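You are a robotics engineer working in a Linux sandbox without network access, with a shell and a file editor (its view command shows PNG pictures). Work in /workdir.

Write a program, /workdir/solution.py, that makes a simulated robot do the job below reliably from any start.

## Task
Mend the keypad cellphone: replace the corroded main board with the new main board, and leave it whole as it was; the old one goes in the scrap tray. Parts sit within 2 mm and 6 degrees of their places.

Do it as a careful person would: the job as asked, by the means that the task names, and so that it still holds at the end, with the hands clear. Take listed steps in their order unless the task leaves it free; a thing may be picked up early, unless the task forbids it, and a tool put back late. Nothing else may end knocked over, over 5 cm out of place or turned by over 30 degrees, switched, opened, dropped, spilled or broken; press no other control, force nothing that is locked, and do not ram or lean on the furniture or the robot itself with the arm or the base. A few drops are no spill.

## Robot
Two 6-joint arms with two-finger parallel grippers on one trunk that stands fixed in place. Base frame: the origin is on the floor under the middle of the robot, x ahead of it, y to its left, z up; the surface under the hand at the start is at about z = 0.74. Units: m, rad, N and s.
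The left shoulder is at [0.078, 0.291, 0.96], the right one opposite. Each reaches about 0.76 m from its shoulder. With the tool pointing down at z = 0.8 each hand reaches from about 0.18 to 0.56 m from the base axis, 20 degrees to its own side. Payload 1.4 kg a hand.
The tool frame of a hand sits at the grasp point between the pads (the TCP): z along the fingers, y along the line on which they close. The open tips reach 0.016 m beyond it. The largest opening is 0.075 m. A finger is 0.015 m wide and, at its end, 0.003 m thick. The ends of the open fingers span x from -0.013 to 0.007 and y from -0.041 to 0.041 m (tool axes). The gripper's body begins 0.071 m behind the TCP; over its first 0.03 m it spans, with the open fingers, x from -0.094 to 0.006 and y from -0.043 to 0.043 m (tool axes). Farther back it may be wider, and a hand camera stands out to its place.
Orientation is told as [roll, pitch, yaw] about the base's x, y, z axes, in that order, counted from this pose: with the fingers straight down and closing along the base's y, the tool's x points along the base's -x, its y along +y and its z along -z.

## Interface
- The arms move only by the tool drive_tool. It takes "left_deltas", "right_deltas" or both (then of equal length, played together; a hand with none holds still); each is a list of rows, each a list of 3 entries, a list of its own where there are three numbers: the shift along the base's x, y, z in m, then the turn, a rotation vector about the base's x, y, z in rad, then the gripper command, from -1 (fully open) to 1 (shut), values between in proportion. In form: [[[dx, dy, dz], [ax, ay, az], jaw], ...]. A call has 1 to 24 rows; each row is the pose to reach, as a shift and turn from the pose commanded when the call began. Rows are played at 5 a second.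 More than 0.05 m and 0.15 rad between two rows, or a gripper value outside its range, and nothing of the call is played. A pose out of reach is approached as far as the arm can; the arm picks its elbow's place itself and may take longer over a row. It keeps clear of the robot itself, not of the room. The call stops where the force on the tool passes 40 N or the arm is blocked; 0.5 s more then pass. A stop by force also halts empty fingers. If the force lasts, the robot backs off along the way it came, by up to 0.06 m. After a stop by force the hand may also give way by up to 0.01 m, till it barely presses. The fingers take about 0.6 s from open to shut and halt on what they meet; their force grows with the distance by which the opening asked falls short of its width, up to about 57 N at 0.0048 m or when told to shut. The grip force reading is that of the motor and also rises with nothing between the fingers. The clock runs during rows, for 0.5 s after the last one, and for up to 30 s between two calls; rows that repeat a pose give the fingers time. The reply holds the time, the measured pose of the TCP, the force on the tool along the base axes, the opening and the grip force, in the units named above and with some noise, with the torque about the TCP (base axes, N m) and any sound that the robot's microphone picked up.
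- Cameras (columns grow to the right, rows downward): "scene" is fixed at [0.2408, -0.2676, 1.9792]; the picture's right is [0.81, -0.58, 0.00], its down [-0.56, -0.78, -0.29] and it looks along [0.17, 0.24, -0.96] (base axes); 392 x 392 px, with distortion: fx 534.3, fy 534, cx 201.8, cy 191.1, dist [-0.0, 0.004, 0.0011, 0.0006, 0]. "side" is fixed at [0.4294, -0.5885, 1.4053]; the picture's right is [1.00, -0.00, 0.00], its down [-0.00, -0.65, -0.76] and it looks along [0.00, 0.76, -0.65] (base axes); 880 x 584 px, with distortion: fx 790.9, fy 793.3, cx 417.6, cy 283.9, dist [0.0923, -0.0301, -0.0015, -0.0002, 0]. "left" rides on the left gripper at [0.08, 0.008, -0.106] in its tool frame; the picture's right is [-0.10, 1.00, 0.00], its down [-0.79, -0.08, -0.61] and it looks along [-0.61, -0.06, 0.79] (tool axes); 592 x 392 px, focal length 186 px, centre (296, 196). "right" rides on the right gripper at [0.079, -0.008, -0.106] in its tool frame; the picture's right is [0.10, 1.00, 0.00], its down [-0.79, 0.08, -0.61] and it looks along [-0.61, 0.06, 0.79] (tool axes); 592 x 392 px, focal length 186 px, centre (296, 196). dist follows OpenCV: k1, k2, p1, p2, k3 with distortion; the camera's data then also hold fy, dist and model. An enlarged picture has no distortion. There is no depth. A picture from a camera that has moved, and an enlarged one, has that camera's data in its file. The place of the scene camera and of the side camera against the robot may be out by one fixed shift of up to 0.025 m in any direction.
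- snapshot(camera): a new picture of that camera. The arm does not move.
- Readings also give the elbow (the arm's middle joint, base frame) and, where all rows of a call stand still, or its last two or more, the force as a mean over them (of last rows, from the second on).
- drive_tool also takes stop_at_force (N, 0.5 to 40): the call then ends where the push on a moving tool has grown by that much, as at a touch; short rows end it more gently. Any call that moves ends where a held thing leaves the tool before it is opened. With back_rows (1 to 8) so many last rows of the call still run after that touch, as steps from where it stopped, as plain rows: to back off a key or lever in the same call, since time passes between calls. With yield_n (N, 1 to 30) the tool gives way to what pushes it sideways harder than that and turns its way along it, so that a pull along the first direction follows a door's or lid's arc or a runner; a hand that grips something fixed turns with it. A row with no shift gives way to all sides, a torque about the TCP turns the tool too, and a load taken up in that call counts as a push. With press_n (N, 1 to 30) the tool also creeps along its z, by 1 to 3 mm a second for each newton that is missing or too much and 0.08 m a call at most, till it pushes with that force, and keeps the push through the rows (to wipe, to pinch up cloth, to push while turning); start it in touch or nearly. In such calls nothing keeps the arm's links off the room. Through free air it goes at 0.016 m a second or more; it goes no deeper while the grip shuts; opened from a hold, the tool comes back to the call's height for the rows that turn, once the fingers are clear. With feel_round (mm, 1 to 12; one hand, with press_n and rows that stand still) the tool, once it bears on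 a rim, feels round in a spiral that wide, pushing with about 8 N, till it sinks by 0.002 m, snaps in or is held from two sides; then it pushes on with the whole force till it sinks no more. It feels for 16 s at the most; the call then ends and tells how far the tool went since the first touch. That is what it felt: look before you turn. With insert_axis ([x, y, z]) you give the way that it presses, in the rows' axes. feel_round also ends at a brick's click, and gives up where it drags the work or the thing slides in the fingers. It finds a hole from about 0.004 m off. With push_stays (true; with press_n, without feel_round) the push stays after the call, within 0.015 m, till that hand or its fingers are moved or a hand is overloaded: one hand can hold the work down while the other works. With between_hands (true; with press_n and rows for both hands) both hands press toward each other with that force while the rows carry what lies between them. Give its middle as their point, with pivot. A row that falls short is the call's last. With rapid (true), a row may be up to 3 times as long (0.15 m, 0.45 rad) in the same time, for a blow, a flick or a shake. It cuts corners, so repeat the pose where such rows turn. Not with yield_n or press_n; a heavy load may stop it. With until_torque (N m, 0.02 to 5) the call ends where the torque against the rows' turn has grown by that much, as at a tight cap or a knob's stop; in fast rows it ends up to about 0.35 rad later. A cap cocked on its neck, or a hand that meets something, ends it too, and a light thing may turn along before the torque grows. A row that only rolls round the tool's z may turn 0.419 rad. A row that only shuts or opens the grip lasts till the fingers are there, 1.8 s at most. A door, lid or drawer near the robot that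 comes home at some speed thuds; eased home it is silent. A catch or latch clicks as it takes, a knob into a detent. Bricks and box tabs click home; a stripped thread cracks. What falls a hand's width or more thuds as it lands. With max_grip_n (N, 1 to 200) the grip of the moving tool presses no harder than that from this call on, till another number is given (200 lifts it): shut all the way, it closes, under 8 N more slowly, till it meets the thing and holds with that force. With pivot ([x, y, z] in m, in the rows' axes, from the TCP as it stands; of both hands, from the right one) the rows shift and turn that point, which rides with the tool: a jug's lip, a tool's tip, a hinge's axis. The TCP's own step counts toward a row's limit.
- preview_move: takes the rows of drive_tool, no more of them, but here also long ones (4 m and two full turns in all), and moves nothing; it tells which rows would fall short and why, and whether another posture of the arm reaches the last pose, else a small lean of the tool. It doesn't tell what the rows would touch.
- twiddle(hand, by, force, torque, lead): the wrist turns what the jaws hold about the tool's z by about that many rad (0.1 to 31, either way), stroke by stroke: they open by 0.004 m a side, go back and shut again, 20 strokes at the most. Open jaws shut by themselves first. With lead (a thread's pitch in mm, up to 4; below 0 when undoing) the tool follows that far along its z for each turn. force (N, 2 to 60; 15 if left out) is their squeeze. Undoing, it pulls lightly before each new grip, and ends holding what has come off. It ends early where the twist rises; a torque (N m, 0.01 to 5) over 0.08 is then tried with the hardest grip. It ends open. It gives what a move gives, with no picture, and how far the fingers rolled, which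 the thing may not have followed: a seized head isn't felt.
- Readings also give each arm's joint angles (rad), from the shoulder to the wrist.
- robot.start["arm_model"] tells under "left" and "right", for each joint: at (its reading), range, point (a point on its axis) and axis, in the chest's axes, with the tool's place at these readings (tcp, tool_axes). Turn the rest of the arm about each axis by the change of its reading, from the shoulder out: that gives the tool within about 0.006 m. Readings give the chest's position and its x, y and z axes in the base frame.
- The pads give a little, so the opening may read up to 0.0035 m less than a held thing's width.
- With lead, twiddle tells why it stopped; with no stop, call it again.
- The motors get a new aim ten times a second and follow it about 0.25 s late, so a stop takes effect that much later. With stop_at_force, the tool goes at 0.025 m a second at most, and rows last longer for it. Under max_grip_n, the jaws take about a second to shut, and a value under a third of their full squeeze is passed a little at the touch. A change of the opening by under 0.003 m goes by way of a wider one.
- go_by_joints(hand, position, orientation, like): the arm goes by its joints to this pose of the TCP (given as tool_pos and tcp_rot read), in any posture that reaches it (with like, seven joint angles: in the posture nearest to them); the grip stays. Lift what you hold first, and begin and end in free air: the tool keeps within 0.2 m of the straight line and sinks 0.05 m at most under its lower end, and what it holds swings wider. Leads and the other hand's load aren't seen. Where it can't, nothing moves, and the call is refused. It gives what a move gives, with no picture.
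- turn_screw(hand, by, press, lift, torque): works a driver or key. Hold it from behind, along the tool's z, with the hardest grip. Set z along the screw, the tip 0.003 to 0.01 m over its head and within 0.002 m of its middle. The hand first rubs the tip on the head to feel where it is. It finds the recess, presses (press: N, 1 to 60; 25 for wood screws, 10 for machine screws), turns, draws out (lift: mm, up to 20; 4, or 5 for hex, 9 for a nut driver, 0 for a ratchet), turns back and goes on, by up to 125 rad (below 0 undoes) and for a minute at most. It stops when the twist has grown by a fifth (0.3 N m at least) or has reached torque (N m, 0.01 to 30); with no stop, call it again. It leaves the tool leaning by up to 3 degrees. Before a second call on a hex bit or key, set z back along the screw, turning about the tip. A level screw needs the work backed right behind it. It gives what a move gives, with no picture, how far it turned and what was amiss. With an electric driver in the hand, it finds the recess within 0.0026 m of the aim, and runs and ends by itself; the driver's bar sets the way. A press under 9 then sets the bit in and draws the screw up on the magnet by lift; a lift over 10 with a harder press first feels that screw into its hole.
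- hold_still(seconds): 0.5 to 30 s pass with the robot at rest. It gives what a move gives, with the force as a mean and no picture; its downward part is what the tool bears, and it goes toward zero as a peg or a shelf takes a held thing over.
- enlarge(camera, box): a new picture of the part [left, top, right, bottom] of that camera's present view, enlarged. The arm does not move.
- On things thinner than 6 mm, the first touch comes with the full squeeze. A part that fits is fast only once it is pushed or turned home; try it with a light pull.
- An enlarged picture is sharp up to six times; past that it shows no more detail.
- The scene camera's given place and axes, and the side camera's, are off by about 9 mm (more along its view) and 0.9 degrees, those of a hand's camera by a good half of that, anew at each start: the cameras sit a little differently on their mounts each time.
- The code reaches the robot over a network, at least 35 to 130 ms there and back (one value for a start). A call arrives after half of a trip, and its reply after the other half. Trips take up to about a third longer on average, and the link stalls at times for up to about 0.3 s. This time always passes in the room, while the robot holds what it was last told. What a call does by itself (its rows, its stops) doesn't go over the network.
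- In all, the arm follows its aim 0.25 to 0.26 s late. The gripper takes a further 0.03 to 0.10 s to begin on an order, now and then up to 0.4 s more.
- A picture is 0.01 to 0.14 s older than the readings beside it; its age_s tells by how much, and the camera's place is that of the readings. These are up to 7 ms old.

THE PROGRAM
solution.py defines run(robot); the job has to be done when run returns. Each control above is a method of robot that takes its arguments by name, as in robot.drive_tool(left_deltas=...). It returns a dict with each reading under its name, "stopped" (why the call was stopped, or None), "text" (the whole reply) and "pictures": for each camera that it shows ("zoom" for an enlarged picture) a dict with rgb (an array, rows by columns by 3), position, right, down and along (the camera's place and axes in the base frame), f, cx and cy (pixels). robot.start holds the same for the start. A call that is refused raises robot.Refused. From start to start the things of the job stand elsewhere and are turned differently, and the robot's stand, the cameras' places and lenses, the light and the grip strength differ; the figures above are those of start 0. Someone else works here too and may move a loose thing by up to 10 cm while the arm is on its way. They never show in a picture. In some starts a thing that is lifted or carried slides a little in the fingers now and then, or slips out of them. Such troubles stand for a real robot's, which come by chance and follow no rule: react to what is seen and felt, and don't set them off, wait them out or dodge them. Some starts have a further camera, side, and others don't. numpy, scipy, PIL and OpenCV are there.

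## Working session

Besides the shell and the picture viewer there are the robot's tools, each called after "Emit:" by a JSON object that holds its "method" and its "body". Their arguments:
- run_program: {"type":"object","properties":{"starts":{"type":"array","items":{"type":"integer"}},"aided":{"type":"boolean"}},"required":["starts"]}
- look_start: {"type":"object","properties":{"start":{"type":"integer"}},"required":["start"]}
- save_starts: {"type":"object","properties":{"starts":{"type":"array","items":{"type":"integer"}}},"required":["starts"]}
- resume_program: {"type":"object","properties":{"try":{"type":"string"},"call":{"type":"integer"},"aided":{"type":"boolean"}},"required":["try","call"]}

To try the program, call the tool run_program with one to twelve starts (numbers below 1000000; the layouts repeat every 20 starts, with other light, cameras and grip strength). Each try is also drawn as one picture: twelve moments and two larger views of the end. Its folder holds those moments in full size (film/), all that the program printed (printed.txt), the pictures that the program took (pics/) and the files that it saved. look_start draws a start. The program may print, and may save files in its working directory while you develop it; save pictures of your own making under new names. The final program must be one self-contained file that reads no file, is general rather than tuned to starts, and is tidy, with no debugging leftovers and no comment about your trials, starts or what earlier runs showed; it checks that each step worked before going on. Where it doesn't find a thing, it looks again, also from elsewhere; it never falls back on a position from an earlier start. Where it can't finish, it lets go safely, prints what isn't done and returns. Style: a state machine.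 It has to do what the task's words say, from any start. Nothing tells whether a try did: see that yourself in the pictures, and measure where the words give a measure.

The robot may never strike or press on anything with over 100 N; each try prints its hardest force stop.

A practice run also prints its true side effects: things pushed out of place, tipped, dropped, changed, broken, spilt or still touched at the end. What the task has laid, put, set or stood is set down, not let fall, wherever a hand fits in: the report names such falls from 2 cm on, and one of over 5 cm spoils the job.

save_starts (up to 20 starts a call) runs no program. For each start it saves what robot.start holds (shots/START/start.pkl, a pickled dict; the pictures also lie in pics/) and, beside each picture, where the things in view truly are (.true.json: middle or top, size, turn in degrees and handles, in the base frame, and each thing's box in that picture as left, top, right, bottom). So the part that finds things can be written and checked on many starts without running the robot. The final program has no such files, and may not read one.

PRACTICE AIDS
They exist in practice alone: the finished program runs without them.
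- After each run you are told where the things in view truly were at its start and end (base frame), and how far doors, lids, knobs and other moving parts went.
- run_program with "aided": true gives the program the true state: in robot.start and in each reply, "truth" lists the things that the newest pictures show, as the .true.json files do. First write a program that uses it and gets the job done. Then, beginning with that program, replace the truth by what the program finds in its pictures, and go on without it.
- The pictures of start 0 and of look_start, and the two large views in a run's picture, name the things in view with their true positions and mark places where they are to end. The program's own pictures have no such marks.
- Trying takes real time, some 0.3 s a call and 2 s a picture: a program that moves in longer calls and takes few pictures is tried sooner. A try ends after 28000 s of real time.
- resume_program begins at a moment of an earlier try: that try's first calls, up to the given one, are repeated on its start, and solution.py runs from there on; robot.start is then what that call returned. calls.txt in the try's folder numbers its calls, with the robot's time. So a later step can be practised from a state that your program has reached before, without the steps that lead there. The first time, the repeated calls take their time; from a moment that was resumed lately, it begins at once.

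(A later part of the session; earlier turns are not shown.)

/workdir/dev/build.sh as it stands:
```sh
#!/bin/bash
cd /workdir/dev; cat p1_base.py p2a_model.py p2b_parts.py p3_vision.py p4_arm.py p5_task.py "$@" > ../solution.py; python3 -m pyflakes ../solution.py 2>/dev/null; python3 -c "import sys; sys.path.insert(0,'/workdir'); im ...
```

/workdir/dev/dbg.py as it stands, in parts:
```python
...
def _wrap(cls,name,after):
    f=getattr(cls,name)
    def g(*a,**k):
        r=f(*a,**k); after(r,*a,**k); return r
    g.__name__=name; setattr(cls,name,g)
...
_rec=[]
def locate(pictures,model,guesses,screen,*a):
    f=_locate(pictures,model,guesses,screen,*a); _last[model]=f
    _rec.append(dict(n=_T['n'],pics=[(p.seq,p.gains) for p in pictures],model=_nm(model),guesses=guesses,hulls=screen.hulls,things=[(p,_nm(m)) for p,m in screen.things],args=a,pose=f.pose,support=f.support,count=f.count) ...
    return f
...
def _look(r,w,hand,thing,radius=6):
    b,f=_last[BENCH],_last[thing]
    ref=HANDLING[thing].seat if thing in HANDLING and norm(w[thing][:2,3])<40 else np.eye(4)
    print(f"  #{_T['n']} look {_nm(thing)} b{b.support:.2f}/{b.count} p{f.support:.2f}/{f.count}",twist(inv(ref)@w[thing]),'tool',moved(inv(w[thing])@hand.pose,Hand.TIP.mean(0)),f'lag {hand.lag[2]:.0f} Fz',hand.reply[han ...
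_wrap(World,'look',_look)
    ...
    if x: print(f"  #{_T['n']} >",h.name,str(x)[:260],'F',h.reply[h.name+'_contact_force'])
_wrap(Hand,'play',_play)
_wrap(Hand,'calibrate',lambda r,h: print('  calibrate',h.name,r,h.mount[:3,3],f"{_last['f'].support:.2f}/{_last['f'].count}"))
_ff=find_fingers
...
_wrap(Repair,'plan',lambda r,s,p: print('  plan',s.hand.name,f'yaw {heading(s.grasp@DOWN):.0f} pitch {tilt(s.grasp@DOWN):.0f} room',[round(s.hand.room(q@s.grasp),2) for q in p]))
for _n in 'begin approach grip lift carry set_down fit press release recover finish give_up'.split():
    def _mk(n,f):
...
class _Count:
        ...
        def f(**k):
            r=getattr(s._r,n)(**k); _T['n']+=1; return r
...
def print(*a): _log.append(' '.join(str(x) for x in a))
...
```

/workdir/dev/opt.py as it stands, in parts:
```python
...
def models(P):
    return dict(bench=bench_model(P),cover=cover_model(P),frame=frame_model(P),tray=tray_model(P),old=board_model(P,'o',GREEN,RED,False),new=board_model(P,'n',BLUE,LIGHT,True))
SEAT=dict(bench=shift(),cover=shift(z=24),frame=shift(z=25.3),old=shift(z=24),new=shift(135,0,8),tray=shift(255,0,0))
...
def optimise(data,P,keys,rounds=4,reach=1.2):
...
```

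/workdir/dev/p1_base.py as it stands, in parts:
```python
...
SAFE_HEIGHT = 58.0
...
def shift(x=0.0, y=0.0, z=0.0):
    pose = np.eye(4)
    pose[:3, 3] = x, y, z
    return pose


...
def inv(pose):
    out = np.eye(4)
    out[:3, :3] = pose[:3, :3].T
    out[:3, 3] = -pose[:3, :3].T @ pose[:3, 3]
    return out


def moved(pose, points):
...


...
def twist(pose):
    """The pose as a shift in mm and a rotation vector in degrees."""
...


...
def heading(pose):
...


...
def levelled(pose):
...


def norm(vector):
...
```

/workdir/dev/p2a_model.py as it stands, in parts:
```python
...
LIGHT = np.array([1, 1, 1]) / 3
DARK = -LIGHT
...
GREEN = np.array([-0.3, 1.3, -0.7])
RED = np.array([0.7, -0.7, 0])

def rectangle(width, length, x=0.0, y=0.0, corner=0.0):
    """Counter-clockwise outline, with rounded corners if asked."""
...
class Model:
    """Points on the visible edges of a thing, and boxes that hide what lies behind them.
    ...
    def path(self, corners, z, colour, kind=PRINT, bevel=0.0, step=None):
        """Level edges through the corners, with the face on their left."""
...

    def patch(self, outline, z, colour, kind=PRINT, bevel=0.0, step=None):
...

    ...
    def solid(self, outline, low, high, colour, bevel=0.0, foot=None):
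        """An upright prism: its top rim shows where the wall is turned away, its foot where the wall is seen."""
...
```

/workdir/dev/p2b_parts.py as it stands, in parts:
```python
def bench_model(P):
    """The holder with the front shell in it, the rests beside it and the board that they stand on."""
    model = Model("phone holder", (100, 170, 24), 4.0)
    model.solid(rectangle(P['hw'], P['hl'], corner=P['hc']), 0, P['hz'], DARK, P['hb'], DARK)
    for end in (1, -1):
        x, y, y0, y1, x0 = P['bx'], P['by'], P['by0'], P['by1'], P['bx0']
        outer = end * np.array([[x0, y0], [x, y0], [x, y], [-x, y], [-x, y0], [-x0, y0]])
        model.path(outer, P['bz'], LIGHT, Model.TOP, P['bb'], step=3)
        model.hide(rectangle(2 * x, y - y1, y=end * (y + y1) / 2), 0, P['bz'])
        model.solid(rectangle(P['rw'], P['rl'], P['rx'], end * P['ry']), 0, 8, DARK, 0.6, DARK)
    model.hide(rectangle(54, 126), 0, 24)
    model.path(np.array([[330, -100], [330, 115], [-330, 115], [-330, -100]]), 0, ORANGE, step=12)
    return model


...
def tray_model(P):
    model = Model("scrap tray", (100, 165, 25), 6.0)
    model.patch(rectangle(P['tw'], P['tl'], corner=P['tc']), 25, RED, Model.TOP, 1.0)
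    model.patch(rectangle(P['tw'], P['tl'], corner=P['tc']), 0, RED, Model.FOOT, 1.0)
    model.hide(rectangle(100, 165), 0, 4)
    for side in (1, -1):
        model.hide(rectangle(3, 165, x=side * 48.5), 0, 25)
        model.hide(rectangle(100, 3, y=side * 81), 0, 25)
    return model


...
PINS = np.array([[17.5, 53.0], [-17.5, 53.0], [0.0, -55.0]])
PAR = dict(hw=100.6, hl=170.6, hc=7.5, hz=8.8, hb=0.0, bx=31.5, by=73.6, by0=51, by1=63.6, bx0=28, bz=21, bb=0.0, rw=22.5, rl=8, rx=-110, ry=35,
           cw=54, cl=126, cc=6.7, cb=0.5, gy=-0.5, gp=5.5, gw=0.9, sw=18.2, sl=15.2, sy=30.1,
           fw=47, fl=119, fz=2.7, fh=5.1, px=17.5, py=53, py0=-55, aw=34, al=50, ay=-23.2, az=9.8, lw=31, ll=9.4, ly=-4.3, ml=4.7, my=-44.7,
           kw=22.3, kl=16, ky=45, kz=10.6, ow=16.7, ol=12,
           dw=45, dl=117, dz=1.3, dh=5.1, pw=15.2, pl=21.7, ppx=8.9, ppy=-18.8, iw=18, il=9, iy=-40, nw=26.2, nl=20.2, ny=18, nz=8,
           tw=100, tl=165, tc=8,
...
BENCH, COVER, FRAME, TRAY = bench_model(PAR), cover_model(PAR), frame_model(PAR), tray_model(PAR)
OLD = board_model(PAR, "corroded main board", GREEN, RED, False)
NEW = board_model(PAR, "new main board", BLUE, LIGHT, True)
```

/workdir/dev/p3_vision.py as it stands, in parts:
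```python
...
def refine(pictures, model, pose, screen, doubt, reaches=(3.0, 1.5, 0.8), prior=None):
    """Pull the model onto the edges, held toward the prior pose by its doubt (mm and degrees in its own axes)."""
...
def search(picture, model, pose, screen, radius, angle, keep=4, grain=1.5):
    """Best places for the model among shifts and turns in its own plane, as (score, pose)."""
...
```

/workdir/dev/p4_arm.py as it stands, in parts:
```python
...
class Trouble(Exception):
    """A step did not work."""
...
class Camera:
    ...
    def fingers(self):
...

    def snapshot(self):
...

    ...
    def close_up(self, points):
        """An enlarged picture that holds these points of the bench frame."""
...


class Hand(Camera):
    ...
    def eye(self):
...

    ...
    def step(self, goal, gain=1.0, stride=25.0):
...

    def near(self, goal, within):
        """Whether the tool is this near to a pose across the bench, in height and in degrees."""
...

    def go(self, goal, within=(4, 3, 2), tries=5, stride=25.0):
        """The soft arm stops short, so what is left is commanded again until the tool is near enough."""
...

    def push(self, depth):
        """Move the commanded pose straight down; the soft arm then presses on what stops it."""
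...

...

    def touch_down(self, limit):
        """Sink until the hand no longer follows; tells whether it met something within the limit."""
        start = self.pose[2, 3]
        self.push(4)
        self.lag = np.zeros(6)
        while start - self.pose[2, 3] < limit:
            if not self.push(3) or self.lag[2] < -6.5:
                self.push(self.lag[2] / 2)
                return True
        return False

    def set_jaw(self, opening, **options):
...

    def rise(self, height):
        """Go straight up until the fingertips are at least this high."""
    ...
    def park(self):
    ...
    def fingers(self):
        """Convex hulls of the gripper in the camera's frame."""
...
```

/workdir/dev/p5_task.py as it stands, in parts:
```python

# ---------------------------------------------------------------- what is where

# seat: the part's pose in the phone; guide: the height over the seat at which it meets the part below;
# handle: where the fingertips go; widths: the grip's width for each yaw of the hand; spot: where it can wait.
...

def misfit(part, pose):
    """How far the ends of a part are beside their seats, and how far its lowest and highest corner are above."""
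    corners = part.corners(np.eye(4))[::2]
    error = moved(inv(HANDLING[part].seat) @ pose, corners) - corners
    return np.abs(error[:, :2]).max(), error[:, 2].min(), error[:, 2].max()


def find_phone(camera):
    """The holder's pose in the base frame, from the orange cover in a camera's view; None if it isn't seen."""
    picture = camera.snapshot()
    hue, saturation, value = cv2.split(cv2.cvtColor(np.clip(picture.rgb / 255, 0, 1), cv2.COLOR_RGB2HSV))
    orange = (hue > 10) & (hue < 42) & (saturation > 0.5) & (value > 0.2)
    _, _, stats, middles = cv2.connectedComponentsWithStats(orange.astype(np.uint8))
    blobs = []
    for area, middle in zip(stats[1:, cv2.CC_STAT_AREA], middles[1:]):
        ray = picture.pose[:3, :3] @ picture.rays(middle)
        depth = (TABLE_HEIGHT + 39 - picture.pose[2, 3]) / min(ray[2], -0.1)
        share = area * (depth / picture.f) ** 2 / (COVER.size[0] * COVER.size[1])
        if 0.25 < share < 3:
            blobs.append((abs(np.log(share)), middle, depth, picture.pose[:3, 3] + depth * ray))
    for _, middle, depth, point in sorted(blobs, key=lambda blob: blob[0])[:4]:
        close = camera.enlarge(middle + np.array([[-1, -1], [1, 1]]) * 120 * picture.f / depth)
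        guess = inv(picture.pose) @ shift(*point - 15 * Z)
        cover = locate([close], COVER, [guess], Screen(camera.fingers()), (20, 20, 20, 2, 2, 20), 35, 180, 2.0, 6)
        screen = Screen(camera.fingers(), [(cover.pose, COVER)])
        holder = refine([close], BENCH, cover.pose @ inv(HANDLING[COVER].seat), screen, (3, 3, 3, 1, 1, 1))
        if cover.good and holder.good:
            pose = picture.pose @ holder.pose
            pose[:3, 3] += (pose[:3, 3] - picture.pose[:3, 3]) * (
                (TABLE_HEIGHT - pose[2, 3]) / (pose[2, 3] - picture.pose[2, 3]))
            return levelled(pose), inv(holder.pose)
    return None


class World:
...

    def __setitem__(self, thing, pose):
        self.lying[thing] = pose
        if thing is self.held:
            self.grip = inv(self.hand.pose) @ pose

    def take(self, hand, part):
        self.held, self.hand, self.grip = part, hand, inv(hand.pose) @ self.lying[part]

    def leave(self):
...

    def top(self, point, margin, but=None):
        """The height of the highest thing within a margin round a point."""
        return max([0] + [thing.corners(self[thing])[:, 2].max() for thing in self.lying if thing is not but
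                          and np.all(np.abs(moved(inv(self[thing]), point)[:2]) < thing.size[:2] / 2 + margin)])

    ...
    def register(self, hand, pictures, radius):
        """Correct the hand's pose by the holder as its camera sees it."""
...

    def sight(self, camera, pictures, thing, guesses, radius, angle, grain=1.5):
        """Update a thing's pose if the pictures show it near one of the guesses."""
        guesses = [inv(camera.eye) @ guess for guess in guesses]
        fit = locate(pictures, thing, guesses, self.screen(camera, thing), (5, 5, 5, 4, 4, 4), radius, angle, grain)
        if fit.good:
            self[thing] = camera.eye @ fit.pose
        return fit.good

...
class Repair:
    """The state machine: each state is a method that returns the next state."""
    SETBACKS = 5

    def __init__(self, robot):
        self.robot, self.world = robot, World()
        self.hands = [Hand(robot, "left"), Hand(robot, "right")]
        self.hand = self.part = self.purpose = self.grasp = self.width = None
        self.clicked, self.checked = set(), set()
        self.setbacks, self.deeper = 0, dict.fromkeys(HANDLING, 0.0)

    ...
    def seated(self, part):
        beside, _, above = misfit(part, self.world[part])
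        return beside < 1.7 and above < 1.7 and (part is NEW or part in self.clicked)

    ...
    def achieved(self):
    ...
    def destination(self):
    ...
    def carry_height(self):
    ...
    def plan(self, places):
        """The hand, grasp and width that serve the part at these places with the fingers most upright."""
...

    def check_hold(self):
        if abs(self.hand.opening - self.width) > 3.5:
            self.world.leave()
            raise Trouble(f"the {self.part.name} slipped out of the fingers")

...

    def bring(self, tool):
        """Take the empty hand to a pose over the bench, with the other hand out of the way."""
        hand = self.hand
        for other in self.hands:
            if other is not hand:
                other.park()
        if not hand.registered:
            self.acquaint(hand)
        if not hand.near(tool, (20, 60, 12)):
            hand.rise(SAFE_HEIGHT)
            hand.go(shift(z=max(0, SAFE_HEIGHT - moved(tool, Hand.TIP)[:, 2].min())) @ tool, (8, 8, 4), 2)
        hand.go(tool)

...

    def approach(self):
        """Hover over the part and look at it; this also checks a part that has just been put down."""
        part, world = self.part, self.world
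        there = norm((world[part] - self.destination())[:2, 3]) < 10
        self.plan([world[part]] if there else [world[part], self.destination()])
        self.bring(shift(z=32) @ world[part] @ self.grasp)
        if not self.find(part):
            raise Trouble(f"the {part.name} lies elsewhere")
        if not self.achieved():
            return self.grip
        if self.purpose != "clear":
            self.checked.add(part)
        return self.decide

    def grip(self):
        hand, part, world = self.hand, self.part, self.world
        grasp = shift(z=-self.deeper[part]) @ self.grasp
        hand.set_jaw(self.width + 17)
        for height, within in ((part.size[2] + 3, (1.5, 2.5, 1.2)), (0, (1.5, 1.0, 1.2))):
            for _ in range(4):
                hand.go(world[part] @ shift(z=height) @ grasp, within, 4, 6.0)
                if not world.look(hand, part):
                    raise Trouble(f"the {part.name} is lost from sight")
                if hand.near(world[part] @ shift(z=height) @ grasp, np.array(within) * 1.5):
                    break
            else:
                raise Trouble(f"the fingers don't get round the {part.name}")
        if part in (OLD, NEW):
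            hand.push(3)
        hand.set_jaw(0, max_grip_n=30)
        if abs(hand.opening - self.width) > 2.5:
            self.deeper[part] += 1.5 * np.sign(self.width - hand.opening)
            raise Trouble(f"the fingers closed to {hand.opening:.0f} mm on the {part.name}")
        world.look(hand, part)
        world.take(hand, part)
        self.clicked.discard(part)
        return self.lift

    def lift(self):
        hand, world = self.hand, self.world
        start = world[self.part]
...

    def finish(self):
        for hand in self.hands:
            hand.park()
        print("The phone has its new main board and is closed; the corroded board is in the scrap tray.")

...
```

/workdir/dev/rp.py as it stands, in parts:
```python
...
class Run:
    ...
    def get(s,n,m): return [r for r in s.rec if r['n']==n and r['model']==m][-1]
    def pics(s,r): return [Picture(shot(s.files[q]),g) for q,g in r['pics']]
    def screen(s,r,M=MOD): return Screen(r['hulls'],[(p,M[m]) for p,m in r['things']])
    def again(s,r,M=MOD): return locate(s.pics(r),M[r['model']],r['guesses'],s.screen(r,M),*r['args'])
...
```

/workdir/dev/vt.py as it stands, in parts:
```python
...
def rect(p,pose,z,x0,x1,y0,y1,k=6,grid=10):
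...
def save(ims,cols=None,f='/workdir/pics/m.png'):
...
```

View /workdir/pics/m.png

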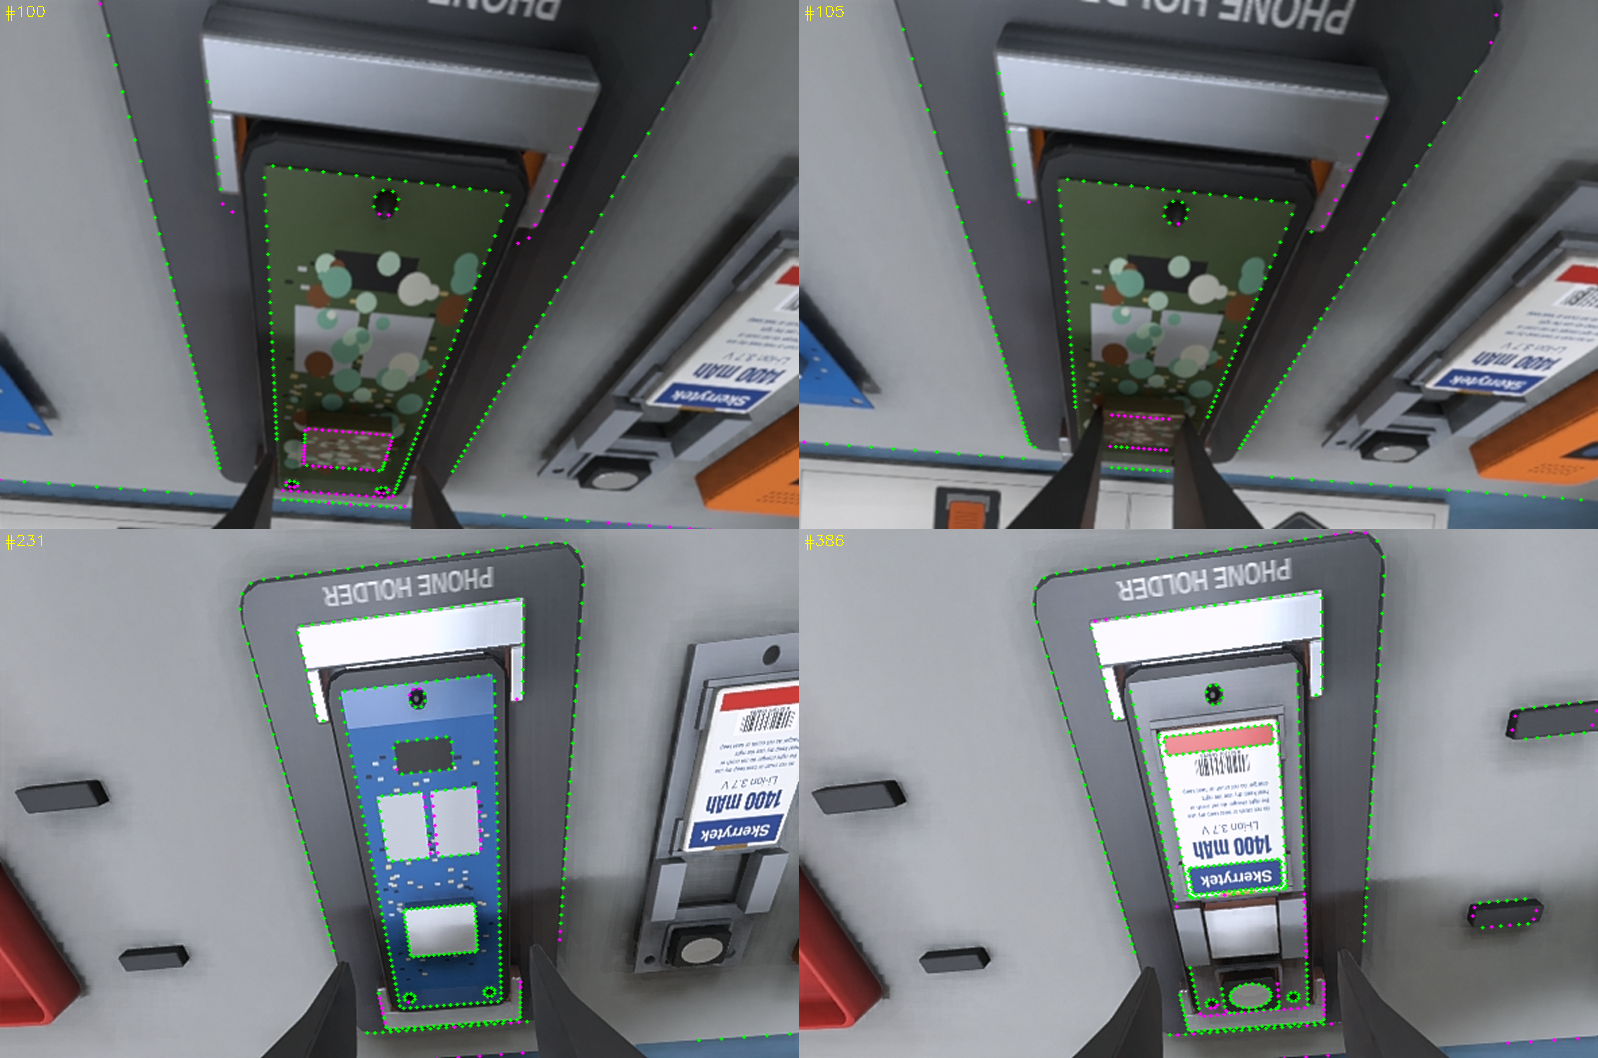

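```bash
cd /workdir/dev; cat > a5.py <<'E'
from rp import *
R=Run(16); ims=[]
for n,z in ((236,2.7),(236,0),(54,2.7),(697,8.0)):
    r=R.get(n,'frame'); p=max(R.pics(r),key=lambda p:p.f)
    ims.append(rect(p,r['pose'],z,-26,26,-4,42,k=8,grid=5))
r=R.get(231,'bench'); p=R.pics(r)[0]
ims.append(rect(p,r['pose'],21,-36,36,-82,-44,k=6,grid=5))
ims.append(rect(p,r['pose'],21,-36,36,44,82,k=6,grid=5))
ims.append(rect(p,r['pose'],8,115,155,-48,-22,k=10,grid=5))
r=R.get(105,'bench'); p=R.pics(r)[0]
ims.append(rect(p,r['pose'],21,-36,36,-82,-44,k=6,grid=5))
save(ims,4)
E
python3 a5.py
```

```text
(no output)
```

View /workdir/pics/m.png

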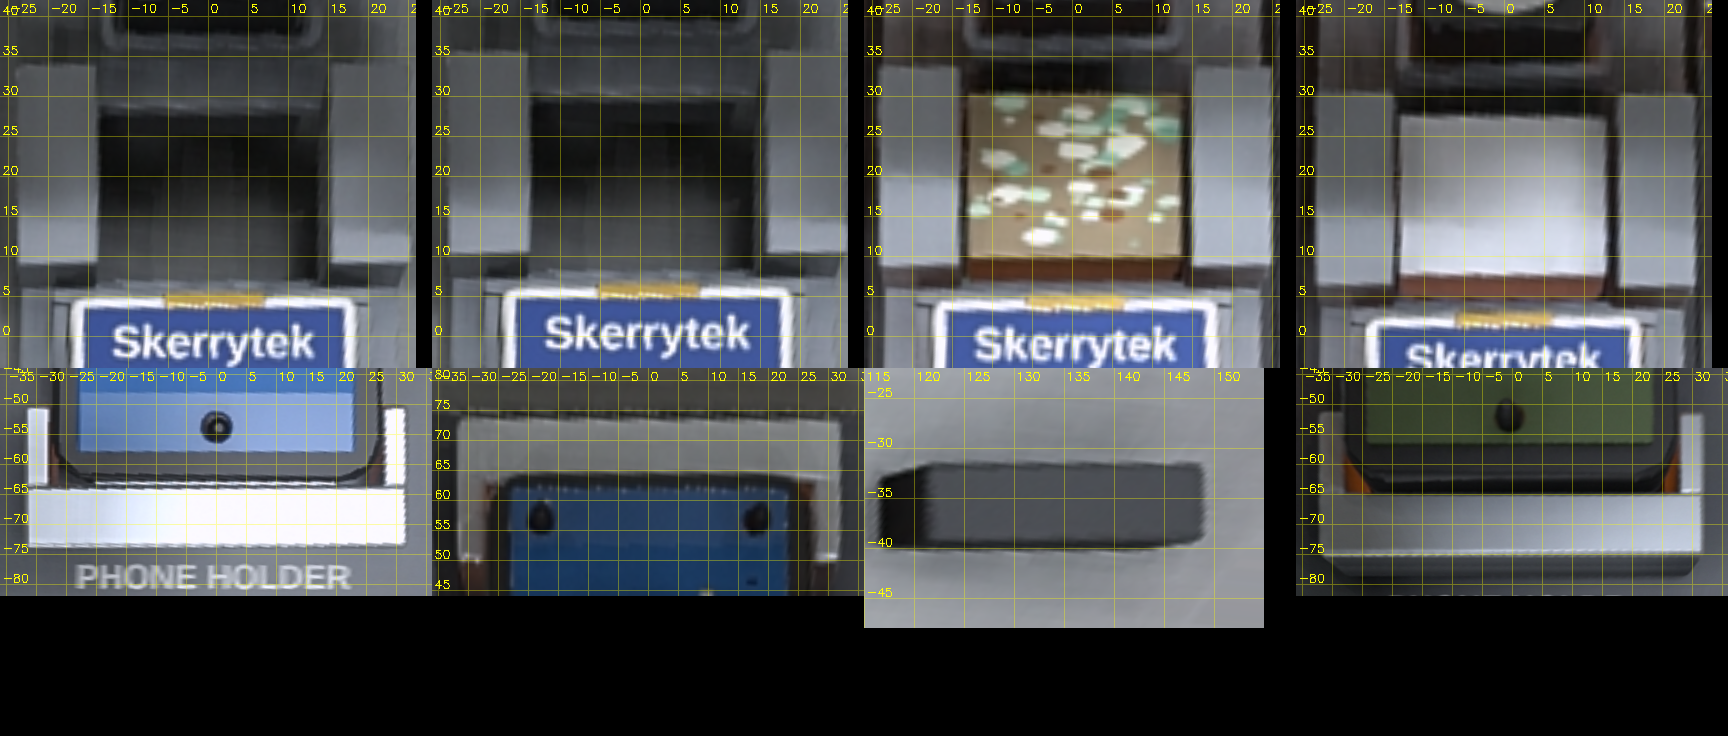

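```bash
cd /workdir/dev; python3 - <<'E'
s=open('p2b_parts.py').read()
s=s.replace('''        outer = end * np.array([[x0, y0], [x, y0], [x, y], [-x, y], [-x, y0], [-x0, y0]])
        model.path(outer, P['bz'], LIGHT, Model.TOP, P['bb'], step=3)
''','''        rim = [[-x0, y0], [-x0, y1], [x0, y1], [x0, y0], [x, y0], [x, y], [-x, y], [-x, y0]]
        model.patch(end * np.array(rim), P['bz'], LIGHT, step=3)
''')
s=s.replace('''        model.solid(rectangle(P['rw'], P['rl'], P['rx'], end * P['ry']), 0, 8, DARK, 0.6, DARK)
''','''        for x, w in ((P['rx'], P['rw']), (P['rx2'], P['rw2'])):
            model.solid(rectangle(w, P['rl'], x, end * P['ry']), 0, 8, DARK, 0.0, DARK)
''')
s=s.replace("rw=22.5, rl=8, rx=-110,","rw=28, rl=8, rx=-110, rx2=135, rw2=27, mx=330, my0=-155, my1=115,")
s=s.replace("np.array([[330, -100], [330, 115], [-330, 115], [-330, -100]])","np.array([[P['mx'], -100], [P['mx'], P['my1']], [-P['mx'], P['my1']], [-P['mx'], -100]])")
s=s.replace('''(100, 165, 25), 6.0)''','''(100, 165, 25), 4.0)''')
s=s.replace("GREEN, RED, False","GREEN, LIGHT, False")
open('p2b_parts.py','w').write(s)
E
sed -i 's/GREEN,RED,False/GREEN,LIGHT,False/' opt.py
cat > a6.py <<'E'
from rp import *
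from opt import *
R=Run(16); data=[]
recs=[r for r in R.rec if r['model']=='bench' and r['support']>0.6]
print(len(recs))
for r in recs[:46:2]+[R.get(n,'bench') for n in (100,102,105,139,144,148,180,205,223,231,386,697)]:
    for p in R.pics(r):
        sc=R.screen(r); f=refine([p],BENCH,r['pose'],sc,(5,5,5,2,2,2))
        if f.count>60: data.append([p,['bench'],f.pose,sc])
P=dict(PAR)
P=optimise(data,P,'hw hc hz bx by by0 by1 bx0 bz rw rl rx ry rx2 rw2 mx my1'.split(),5)
E
python3 a6.py | tail -3
```

```text
3 [0.81 0.88 0.94 0.96 0.73 0.79 0.92 0.9  0.88 0.68 0.74 0.87 0.76 0.75 0.7  0.58 0.59 0.57 0.9  0.9  0.88 0.74 0.89 0.82 0.74 0.87 0.87 0.72 0.75 0.62 0.58 0.9  0.88 0.82 0.84 0.84]
4 [0.81 0.87 0.95 0.96 0.77 0.79 0.91 0.9  0.88 0.68 0.74 0.88 0.76 0.78 0.69 0.61 0.59 0.57 0.9  0.9  0.89 0.75 0.89 0.81 0.74 0.87 0.88 0.73 0.78 0.62 0.61 0.9  0.88 0.81 0.84 0.84]
hw=100.18(0.12) hc=7.52(0.23) hz=8.53(0.18) bx=31.62(0.05) by=73.91(0.06) by0=50.59(0.12) by1=64.14(0.06) bx0=27.91(0.05) bz=20.61(0.13) rw=26.96(0.30) rl=7.44(0.09) rx=-110.10(0.19) ry=35.07(0.06) rx2=135.12(0.23) rw2=26.83(0.33) mx=331.08(0.52) my1=114.77(0.26)
```

```bash
cd /workdir/dev; python3 - <<'E'
s=open('p2b_parts.py').read()
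s=s.replace("hw=100.6, hl=170.6, hc=7.5, hz=8.8, hb=0.0, bx=31.5, by=73.6, by0=51, by1=63.6, bx0=28, bz=21, bb=0.0, rw=28, rl=8, rx=-110, rx2=135, rw2=27,","hw=100.2, hl=170.4, hc=7.5, hz=8.6, hb=0.0, bx=31.6, by=73.8, by0=50.6, by1=64, bx0=27.9, bz=20.7, bb=0.0, rw=27, rl=7.5, rx=-110, rx2=135, rw2=27,")
open('p2b_parts.py','w').write(s)
E
cat > a7.py <<'E'
from rp import *
R=Run(16)
ref=dict(cover=24,frame=25.3,old=24,new=24)
for n,m in [(16,'cover'),(19,'cover'),(22,'cover'),(54,'frame'),(59,'frame'),(62,'frame'),(64,'frame'),(96,'old'),(100,'old'),(102,'old'),(105,'old'),(139,'new'),(144,'new'),(148,'new'),(152,'new'),(223,'new'),(231,'new'),(386,'frame'),(697,'frame'),(416,'frame'),(263,'frame')]:
    try: b,p=R.get(n,'bench'),R.get(n,m)
    except IndexError: continue
    fb,fp=R.again(b),R.again(p)
    print(n,m,f'{fb.support:.2f}/{fb.count} {fp.support:.2f}/{fp.count}',twist(shift(z=-ref[m])@inv(fb.pose)@fp.pose))
E
python3 a7.py;  K=1.3 python3 rp.py 16 105:bench,old:r 148:bench,new:r:w 115:tray:r 8:tray:r
```

```text
16 cover 0.94/186 1.00/220 [-0.03 -0.22  0.06  0.04 -0.16 -0.14]
54 frame 0.87/230 0.86/242 [ 0.    0.46 -0.79  0.3  -0.07 -0.01]
59 frame 0.79/197 0.90/246 [-0.06  0.5  -0.74  0.11 -0.12  0.03]
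62 frame 0.84/190 0.92/243 [-0.08  0.5  -0.65  0.1  -0.11  0.02]
64 frame 0.90/182 0.93/234 [-0.04  0.47 -0.66  0.22 -0.16 -0.05]
96 old 0.71/151 0.79/140 [-0.17  0.24  0.1  -0.33  0.44  0.05]
100 old 0.80/145 0.71/119 [-0.22  0.36  0.23 -0.    0.01  0.05]
102 old 0.86/143 0.69/106 [-0.2   0.45 -0.01 -0.04  0.13 -0.03]
105 old 0.88/151 0.80/83 [ 0.08  0.94  0.21 -0.06 -0.34 -0.06]
139 new 0.73/143 0.88/214 [136.     0.72 -17.12  -0.01  -0.04   0.15]
144 new 0.79/135 0.81/188 [136.1    0.75 -17.11  -0.01   0.05   0.16]
148 new 0.61/92 0.79/172 [135.11  -0.91 -17.7    0.76  -0.24  -0.5 ]
152 new 0.71/100 0.81/137 [136.72   0.42 -16.42   0.31  -0.12  -0.15]
223 new 0.88/166 0.86/148 [ 0.3   0.95 -0.08 -0.56  0.08 -0.  ]
231 new 0.83/216 0.91/221 [-0.25  0.62 -0.24 -0.21  0.24  0.04]
386 frame 0.84/244 0.87/244 [-0.42  0.63 -1.06  0.28 -0.83  0.04]
697 frame 0.83/243 0.86/242 [-0.06  0.64 -0.89  0.18 -0.61 -0.03]
416 frame 0.91/200 0.89/228 [ 0.72  0.25  6.    0.01  0.05 -0.02]
263 frame 0.92/196 0.89/227 [-0.05 -0.06  7.28  0.14  0.29 -0.13]
105 bench 0.88 151
105 old 0.8 83
148 bench 0.61 92
148 new 0.79 172
115 tray 0.75 53
8 tray 0.98 158
```

View /workdir/pics/m.png

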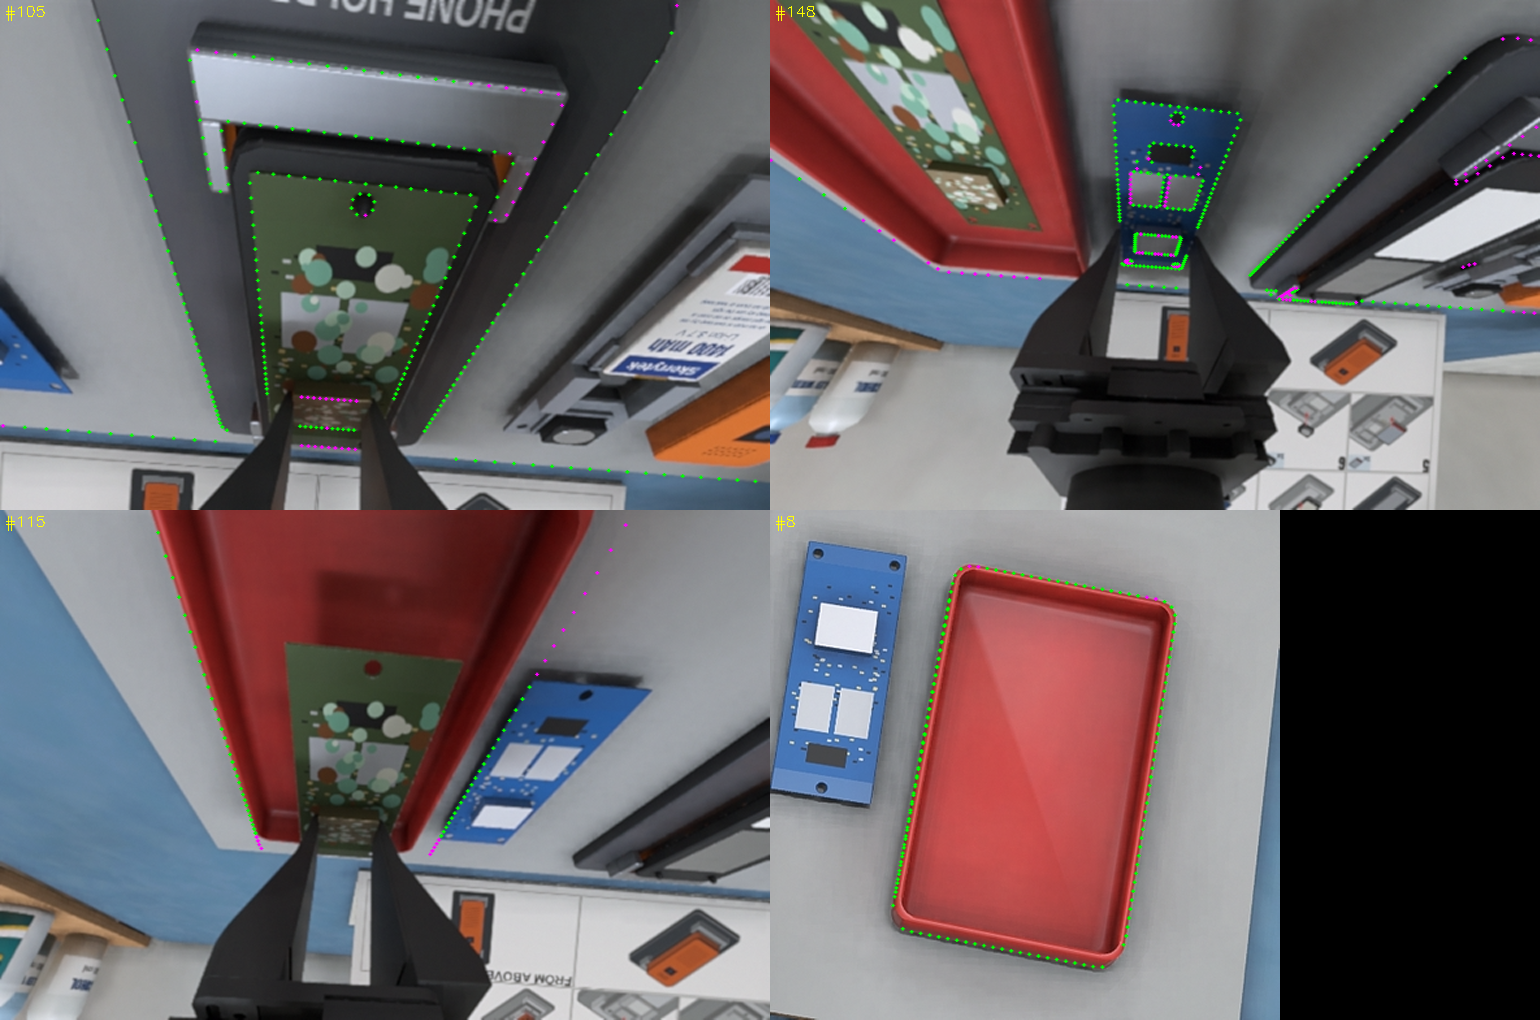

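```bash
cd /workdir/dev; python3 - <<'E'
s=open('p2a_model.py').read()
s=s.replace("RED = np.array([0.7, -0.7, 0])","RED = np.array([0.6, -1.25, 0.65])")
open('p2a_model.py','w').write(s)

s=open('p4_arm.py').read()
s=s.replace('''    def touch_down(self''','''    def wiggle(self, radius):
        """Rub round in a widening spiral and come back to the middle."""
        angles = np.linspace(0, 5 * np.pi, 21)[1:]
        spiral = np.zeros((21, 6))
        spiral[:20, :2] = np.c_[np.cos(angles), np.sin(angles)] * np.linspace(radius / 2, radius, 20)[:, None]
        return self.play(spiral)

    def touch_down(self''')
open('p4_arm.py','w').write(s)

s=open('p5_task.py').read()
def rep(a,b,new):
    global s
    i=s.index(a); j=s.index(b,i+1)
    s=s[:i]+new+s[j:]
rep('# seat: the part','STACK =','''# seat: the part's pose in the phone; guide: the height over the seat at which it meets the part below; play: how far
# off it still goes in; handle: where the fingertips go; widths: the grip for each yaw; spot: where it can wait.
Handling = namedtuple("Handling", "seat guide play handle widths spot")
CAN_WIDTHS = {90: 26, 0: 20, -90: 26, 180: 20}
HANDLING = {
    COVER: Handling(shift(0, -0.2, 24.1), 11.5, 1.0, (0, 0, 4.5), {90: 54, -90: 54}, shift(-190, 5, 0)),
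    FRAME: Handling(shift(0, 0.5, 24.6), 7.0, 0.8, (0, 16, 2.6), {90: 47, -90: 47}, shift(-110, 0, 7)),
    OLD: Handling(shift(-0.2, 0.4, 24), 5.0, 1.3, (0, 18, 2.0), CAN_WIDTHS, shift(0, 0, 29)),
    NEW: Handling(shift(-0.2, 0.4, 24), 5.0, 1.3, (0, 18, 2.0), CAN_WIDTHS, shift(135, 0, 7)),
}
''')
rep('def misfit','def find_phone','''def misfit(part, pose, seat):
    """How far a part's corners are beside their places at the most, and how far above them."""
    corners = part.corners(np.eye(4))[::2]
    error = moved(inv(seat) @ pose, corners) - corners
    return np.abs(error[:, :2]).max(), error[:, 2].max()


''')
rep('    def __setitem__','    def take','''    def __setitem__(self, thing, pose):
        self.lying[thing] = shift(z=-pose[2, 3]) @ levelled(pose) if thing is TRAY else pose
        if thing is self.held:
            self.grip = inv(self.hand.pose) @ pose

''')
rep('    def top(','    def top(' if False else '        """The height of the highest','''    def lose(self):
        """The held part has fallen onto what lies under it."""
        part, pose = self.held, levelled(self[self.held])
        pose[2, 3] = min(pose[2, 3], self.top(pose[:3, 3], 0, part))
        self.lying[part], self.held = pose, None

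    def top(self, point, margin, but):
''')
rep('    def sight(','# ------------------------------------------------------------','''    def sight(self, camera, pictures, thing, radius):
        """Update a thing's pose if the pictures show it within a radius of where it was."""
        screen, guess = self.screen(camera, thing), inv(camera.eye) @ self[thing]
        fit = locate(pictures, thing, [guess], screen, (5, 5, 5, 4, 4, 4), radius, radius / 2)
        if fit.good:
            self[thing] = camera.eye @ fit.pose
        return fit

    def look(self, hand, thing, radius=6):
        """Locate the hand and a thing that should be about where it was."""
        area = thing.corners(self[thing], radius)
        if norm(self[thing][:2, 3]) < 40:
            pictures = [hand.close_up(np.vstack([area, BENCH.corners(np.eye(4), 3)]))]
        else:
            pictures = [hand.close_up(area), hand.snapshot()]
        self.register(hand, pictures[::-1], radius)
        return self.sight(hand, pictures, thing, radius)

    def scan(self, camera, thing, middle):
        """Search for a thing at any heading and height round a point, then confirm it in a close-up."""
        before = self[thing]
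        picture = camera.close_up(thing.corners(shift(*middle), 110))
        guesses = [shift(*middle, height) for height in ((0,) if thing is TRAY else (3, 14, 27))]
        guesses = [inv(camera.eye) @ guess for guess in guesses]
        fit = locate([picture], thing, guesses, self.screen(camera, thing), (9, 9, 9, 7, 7, 7), 125, 180, 3.0, 8,
                     inv(camera.eye) @ before)
        if fit.count > 25:
            self[thing] = camera.eye @ fit.pose
            if self.sight(camera, [camera.close_up(thing.corners(self[thing], 20))], thing, 8).good:
                return True
        self[thing] = before
        return False


''')
s=s.replace("SETBACKS = 5","SETBACKS, APPROACHES = 8, 50")
s=s.replace("self.setbacks, self.deeper = 0, dict.fromkeys(HANDLING, 0.0)","self.setbacks, self.approaches, self.deeper = 0, 0, dict.fromkeys(HANDLING, 0.0)")
s=s.replace("beside, _, above = misfit(part, self.world[part])","beside, above = misfit(part, self.world[part], HANDLING[part].seat)")
rep('    def check_hold','    def bring','''    def holding(self):
        return self.world.held is not None and abs(self.hand.opening - self.width) < 3.5

    def check_hold(self):
        if not self.holding():
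            self.world.lose()
            raise Trouble(f"the {self.part.name} slipped out of the fingers")

    def watch_held(self):
        """Locate the held part, which may have slid in the fingers."""
        self.check_hold()
        if not any(self.world.look(self.hand, self.part, radius).good for radius in (6, 16)):
            raise Trouble(f"the {self.part.name} isn't seen in the fingers")

    def find(self, thing):
        """Locate a thing with the hand's camera, else with the others; tells whether it lay about where it was."""
        world, before = self.world, self.world[thing]
        middle = before[:2, 3]
        if thing is TRAY:
            seen = any(world.scan(camera, thing, middle) for camera in world.overseers + [self.hand])
        else:
            fit = world.look(self.hand, thing, 12)
            seen = (fit.good and fit.support > 0.8
                    or any(world.scan(camera, thing, middle) for camera in [self.hand] + world.overseers))
        if not seen and not world.held:
            self.hand.park()
            if any(world.scan(camera, thing, spot) for spot in (middle, (0, -20), (200, -20), (-200, -20))
                   for camera in world.overseers):
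                return False
        if not seen:
            raise Trouble(f"the {thing.name} isn't found")
        return norm((world[thing] - before)[:2, 3]) < 12 and abs(np.sin(np.radians(heading(inv(before) @ world[thing])))) < 0.15

    def hoist(self):
        """Raise the held part straight up to where it clears everything; tells whether it got there."""
        hand, world = self.hand, self.world
        height = max(self.carry_height(), world.top(world[self.part][:3, 3], 40, self.part) + 6)
        for _ in range(3):
            if world[self.part][2, 3] > height - 3.5:
                return True
            raised = levelled(world[self.part])
            raised[2, 3] = height
            hand.go(raised @ inv(world.grip), (5, 2.5, 3), 3, 5.0)
            self.watch_held()
        return False

    def over(self, place):
        """Carry the held part to over a place."""
        self.hand.go(shift(z=self.carry_height() - place[2, 3]) @ place @ inv(self.world.grip), (4, 3, 2), 3, 18.0)

''')
rep('    def approach','    def finish','''    def approach(self):
        """Hover over the part and look at it; this also checks a part that has just been put down."""
        part, world = self.part, self.world
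        self.approaches += 1
        if self.approaches > self.APPROACHES:
            return self.give_up
        there = norm((world[part] - self.destination())[:2, 3]) < 10
        self.plan([world[part]] if there else [world[part], self.destination()])
        self.bring(shift(z=32) @ levelled(world[part]) @ self.grasp)
        if not self.find(part):
            return self.decide
        if not self.achieved():
            return self.reach
        if self.purpose != "clear":
            self.checked.add(part)
        return self.decide

    def reach(self):
        """Lower the open fingers round the part's handle, first to just over it."""
        hand, part, world = self.hand, self.part, self.world
        hand.set_jaw(self.width + 16)
        for height, within in ((part.size[2] + 3, (1.5, 2.5, 1.2)), (0, (1.5, 1.0, 1.2))):
            grasp = shift(z=height - self.deeper[part]) @ self.grasp
            for _ in range(5):
                hand.go(world[part] @ grasp, within, 4, 6.0)
                if not world.look(hand, part).good:
                    raise Trouble(f"the {part.name} is lost from sight")
                if hand.near(world[part] @ grasp, np.array(within) * 1.5):
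                    break
            else:
                raise Trouble(f"the fingers don't get round the {part.name}")
        return self.grip

    def grip(self):
        hand, part, world = self.hand, self.part, self.world
        hand.push(2 if part in (OLD, NEW) else -2)
        hand.set_jaw(0, max_grip_n=30)
        if abs(hand.opening - self.width) > 2.5:
            self.deeper[part] += 1.5 * np.sign(self.width - hand.opening)
            raise Trouble(f"the fingers closed to {hand.opening:.0f} mm on the {part.name}")
        world.look(hand, part)
        if hand.tip_height < world[part][2, 3] + 0.5 and part not in (OLD, NEW):
            self.deeper[part] -= 1
            raise Trouble(f"the fingers are too deep on the {part.name}")
        world.take(hand, part)
        self.clicked.discard(part)
        return self.carry

    def carry(self):
        if not self.hoist():
            raise Trouble(f"the {self.part.name} doesn't come up")
        for _ in range(4):
            self.over(self.destination())
            self.watch_held()
            if self.purpose != "scrap" or self.find(TRAY):
                return self.fit if self.purpose == "fit" else self.set_down
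        raise Trouble("the scrap tray doesn't stay put")

    def set_down(self):
        hand, world = self.hand, self.world
        hand.go(shift(z=9) @ self.destination() @ inv(world.grip), (3, 3, 1.5), 3, 8.0)
        self.check_hold()
        if not hand.touch_down(25):
            raise Trouble(f"the {self.part.name} meets no ground")
        return self.release

    def fit(self):
        """Lower the part by sight while it is over its seat, and rub round where it catches on a rim."""
        hand, part, world = self.hand, self.part, self.world
        seat, guide, play = HANDLING[part][:3]
        if part is FRAME:
            seat = shift(*(world[NEW] - HANDLING[NEW].seat)[:2, 3]) @ seat
        hand.lag, hand.sounds = np.zeros(6), ""
        last, wiggles = np.eye(4), 0
        for _ in range(26):
            pose = world[part]
            beside, above = misfit(part, pose, seat)
            height = pose[2, 3] - seat[2, 3]
            if beside < 1.5 and above < 3.0:
                return self.press
            if hand.lag[2] < -6.5 and beside < play + 0.8 and wiggles < 5:
                wiggles += 1
                hand.wiggle(1.6 + 0.5 * wiggles)
            else:
                free = beside < play or height < guide - 3 or abs(height - guide) < 1.2 and beside < play + 0.8
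                sink = min(height + 1, 3.5) if free else np.clip(0.6 * (height - guide - 2.5), 0, 4)
                sink = min(sink, (8 if beside < play + 0.8 else 3) + hand.lag[2])
                gain = 1.4 if norm((pose - last)[:2, 3]) < 0.35 and beside < 2.5 else 0.8
                hand.step(shift(z=height - sink / gain) @ seat @ inv(world.grip), gain)
            last = pose
            self.watch_held()
        raise Trouble(f"the {part.name} doesn't go into its seat")

    def press(self):
        hand, part = self.hand, self.part
        for depth in (8,) if part is NEW else (16, 28):
            hand.press(depth)
            if "snap" in hand.sounds or "click" in hand.sounds:
                self.clicked.add(part)
                break
        else:
            self.deeper[part] -= 0.7 * (part is not NEW)
        return self.release

    def release(self):
        hand = self.hand
        self.world.leave()
        hand.set_jaw(self.width + 12)
        hand.rise(hand.tip_height + 28)
        return self.approach

    def recover(self):
        """After a setback: put down what is held, get clear, and go on from what is where."""
        if self.setbacks > self.SETBACKS:
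            return self.give_up
        if self.hand is None:
            return self.begin
        self.put_aside()
        return self.decide

    def put_aside(self):
        hand, world = self.hand, self.world
        if self.holding():
            hand.go(shift(z=max(0, self.carry_height() - world[self.part][2, 3])) @ hand.pose, (5, 3, 3), 4, 5.0)
            self.over(HANDLING[self.part].spot)
            hand.touch_down(70)
        world.leave()
        if not hand.parked:
            hand.set_jaw(max(hand.opening, self.width) + 12)
            hand.rise(SAFE_HEIGHT)

''')
open('p5_task.py','w').write(s)

s=open('p3_vision.py').read()
i=s.index('def locate')
s=s[:i]+'''def locate(pictures, model, guesses, screen, doubt, radius, angle, grain=1.5, keep=4, likely=None):
    """Search round each guessed pose and refine the best places; the likely pose wins where they are no better."""
    found = [hit for guess in guesses for hit in search(pictures[0], model, guess, screen, radius, angle, keep, grain)]
    starts = [guesses[0] if likely is None else likely] + [hit[1] for hit in sorted(found, key=lambda h: -h[0])[:keep]]
    fits = [refine(pictures, model, start, screen, doubt, (2 * grain, 1.5 * grain, 1.5, 0.8)) for start in starts]
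    return max(fits, key=lambda fit: fit.merit + 0.3 * (fit is fits[0]))
'''
open('p3_vision.py','w').write(s)
s=open('dbg.py').read()
s=s.replace("'begin approach grip lift carry","'begin approach reach grip carry").replace("'' if r else 'NOT SEEN'","'' if r.good else 'NOT SEEN'")
s=s.replace("_wrap(Hand,'play',_play)","_wrap(Hand,'play',_play)\n_wrap(Hand,'wiggle',lambda r,h,q: print('  wiggle',q))")
open('dbg.py','w').write(s)
E
./build.sh dbg.py
cat > lg.sh <<'E'
#!/bin/bash
# lg.sh RUNPREFIX [from-pattern] [n]  : compact log
f=$(ls -d /workdir/runs/$1* | head -1)/log.txt
awk -v p="${2:-BEGIN}" '$0~p{f=1} f' $f | sed 's/  */ /g; s/look //; s/\[ /[/g' | cut -c1-170 | head -${3:-400}
E
cat > sm.py <<'E'
# one-line-per-state summary of runs
import sys,glob,re
for a in sys.argv[1:]:
  for d in sorted(glob.glob(f'/workdir/runs/{a}*')):
    try: L=open(d+'/log.txt').read().splitlines()
    except FileNotFoundError: print(d,'no log'); continue
    out=[];cur=None
    for l in L:
        if l.startswith('#'):
            w=l.split(); out.append([w[2][:3]+(':'+w[3][:3] if len(w)>3 and w[2] in('APPROACH',) else '')+(w[0] if w[2] in ('APPROACH','FIT') else ''),0,''])
        elif ' look ' in l: out[-1][1]+=1; out[-1][2]+='?'*('NOT SEEN' in l)
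        elif ' scan ' in l: out[-1][2]+='s' if 'True' in l else 'S'
        elif 'wiggle' in l: out[-1][2]+='w'
        elif 'plan' in l: w=l.split(); out[-1][2]+=f'({w[1][0]}{w[3]}/{w[5]})'
        elif ' > ' in l:
            m=re.search(r"heard: ([a-z ,]*)",l); out[-1][2]+=f"<{m.group(1)}>" if m else ''
            if 'stopped' in l or not m: out[-1][2]+='<'+l.split('[',1)[1][:90]+'>'
        elif 'calibrate' in l: out[-1][2]+='c'+l.split()[-1]+('' if 'True' in l else '!')
        elif not l.startswith(' '): out[-1][2]+=' {'+l[:90]+'}'
    print(d.split('/')[-1],' '.join(f'{a}{"." +str(b) if b>1 else ""}{c}' for a,b,c in out)); print()
E
chmod +x lg.sh
```

```text
(no output)
```

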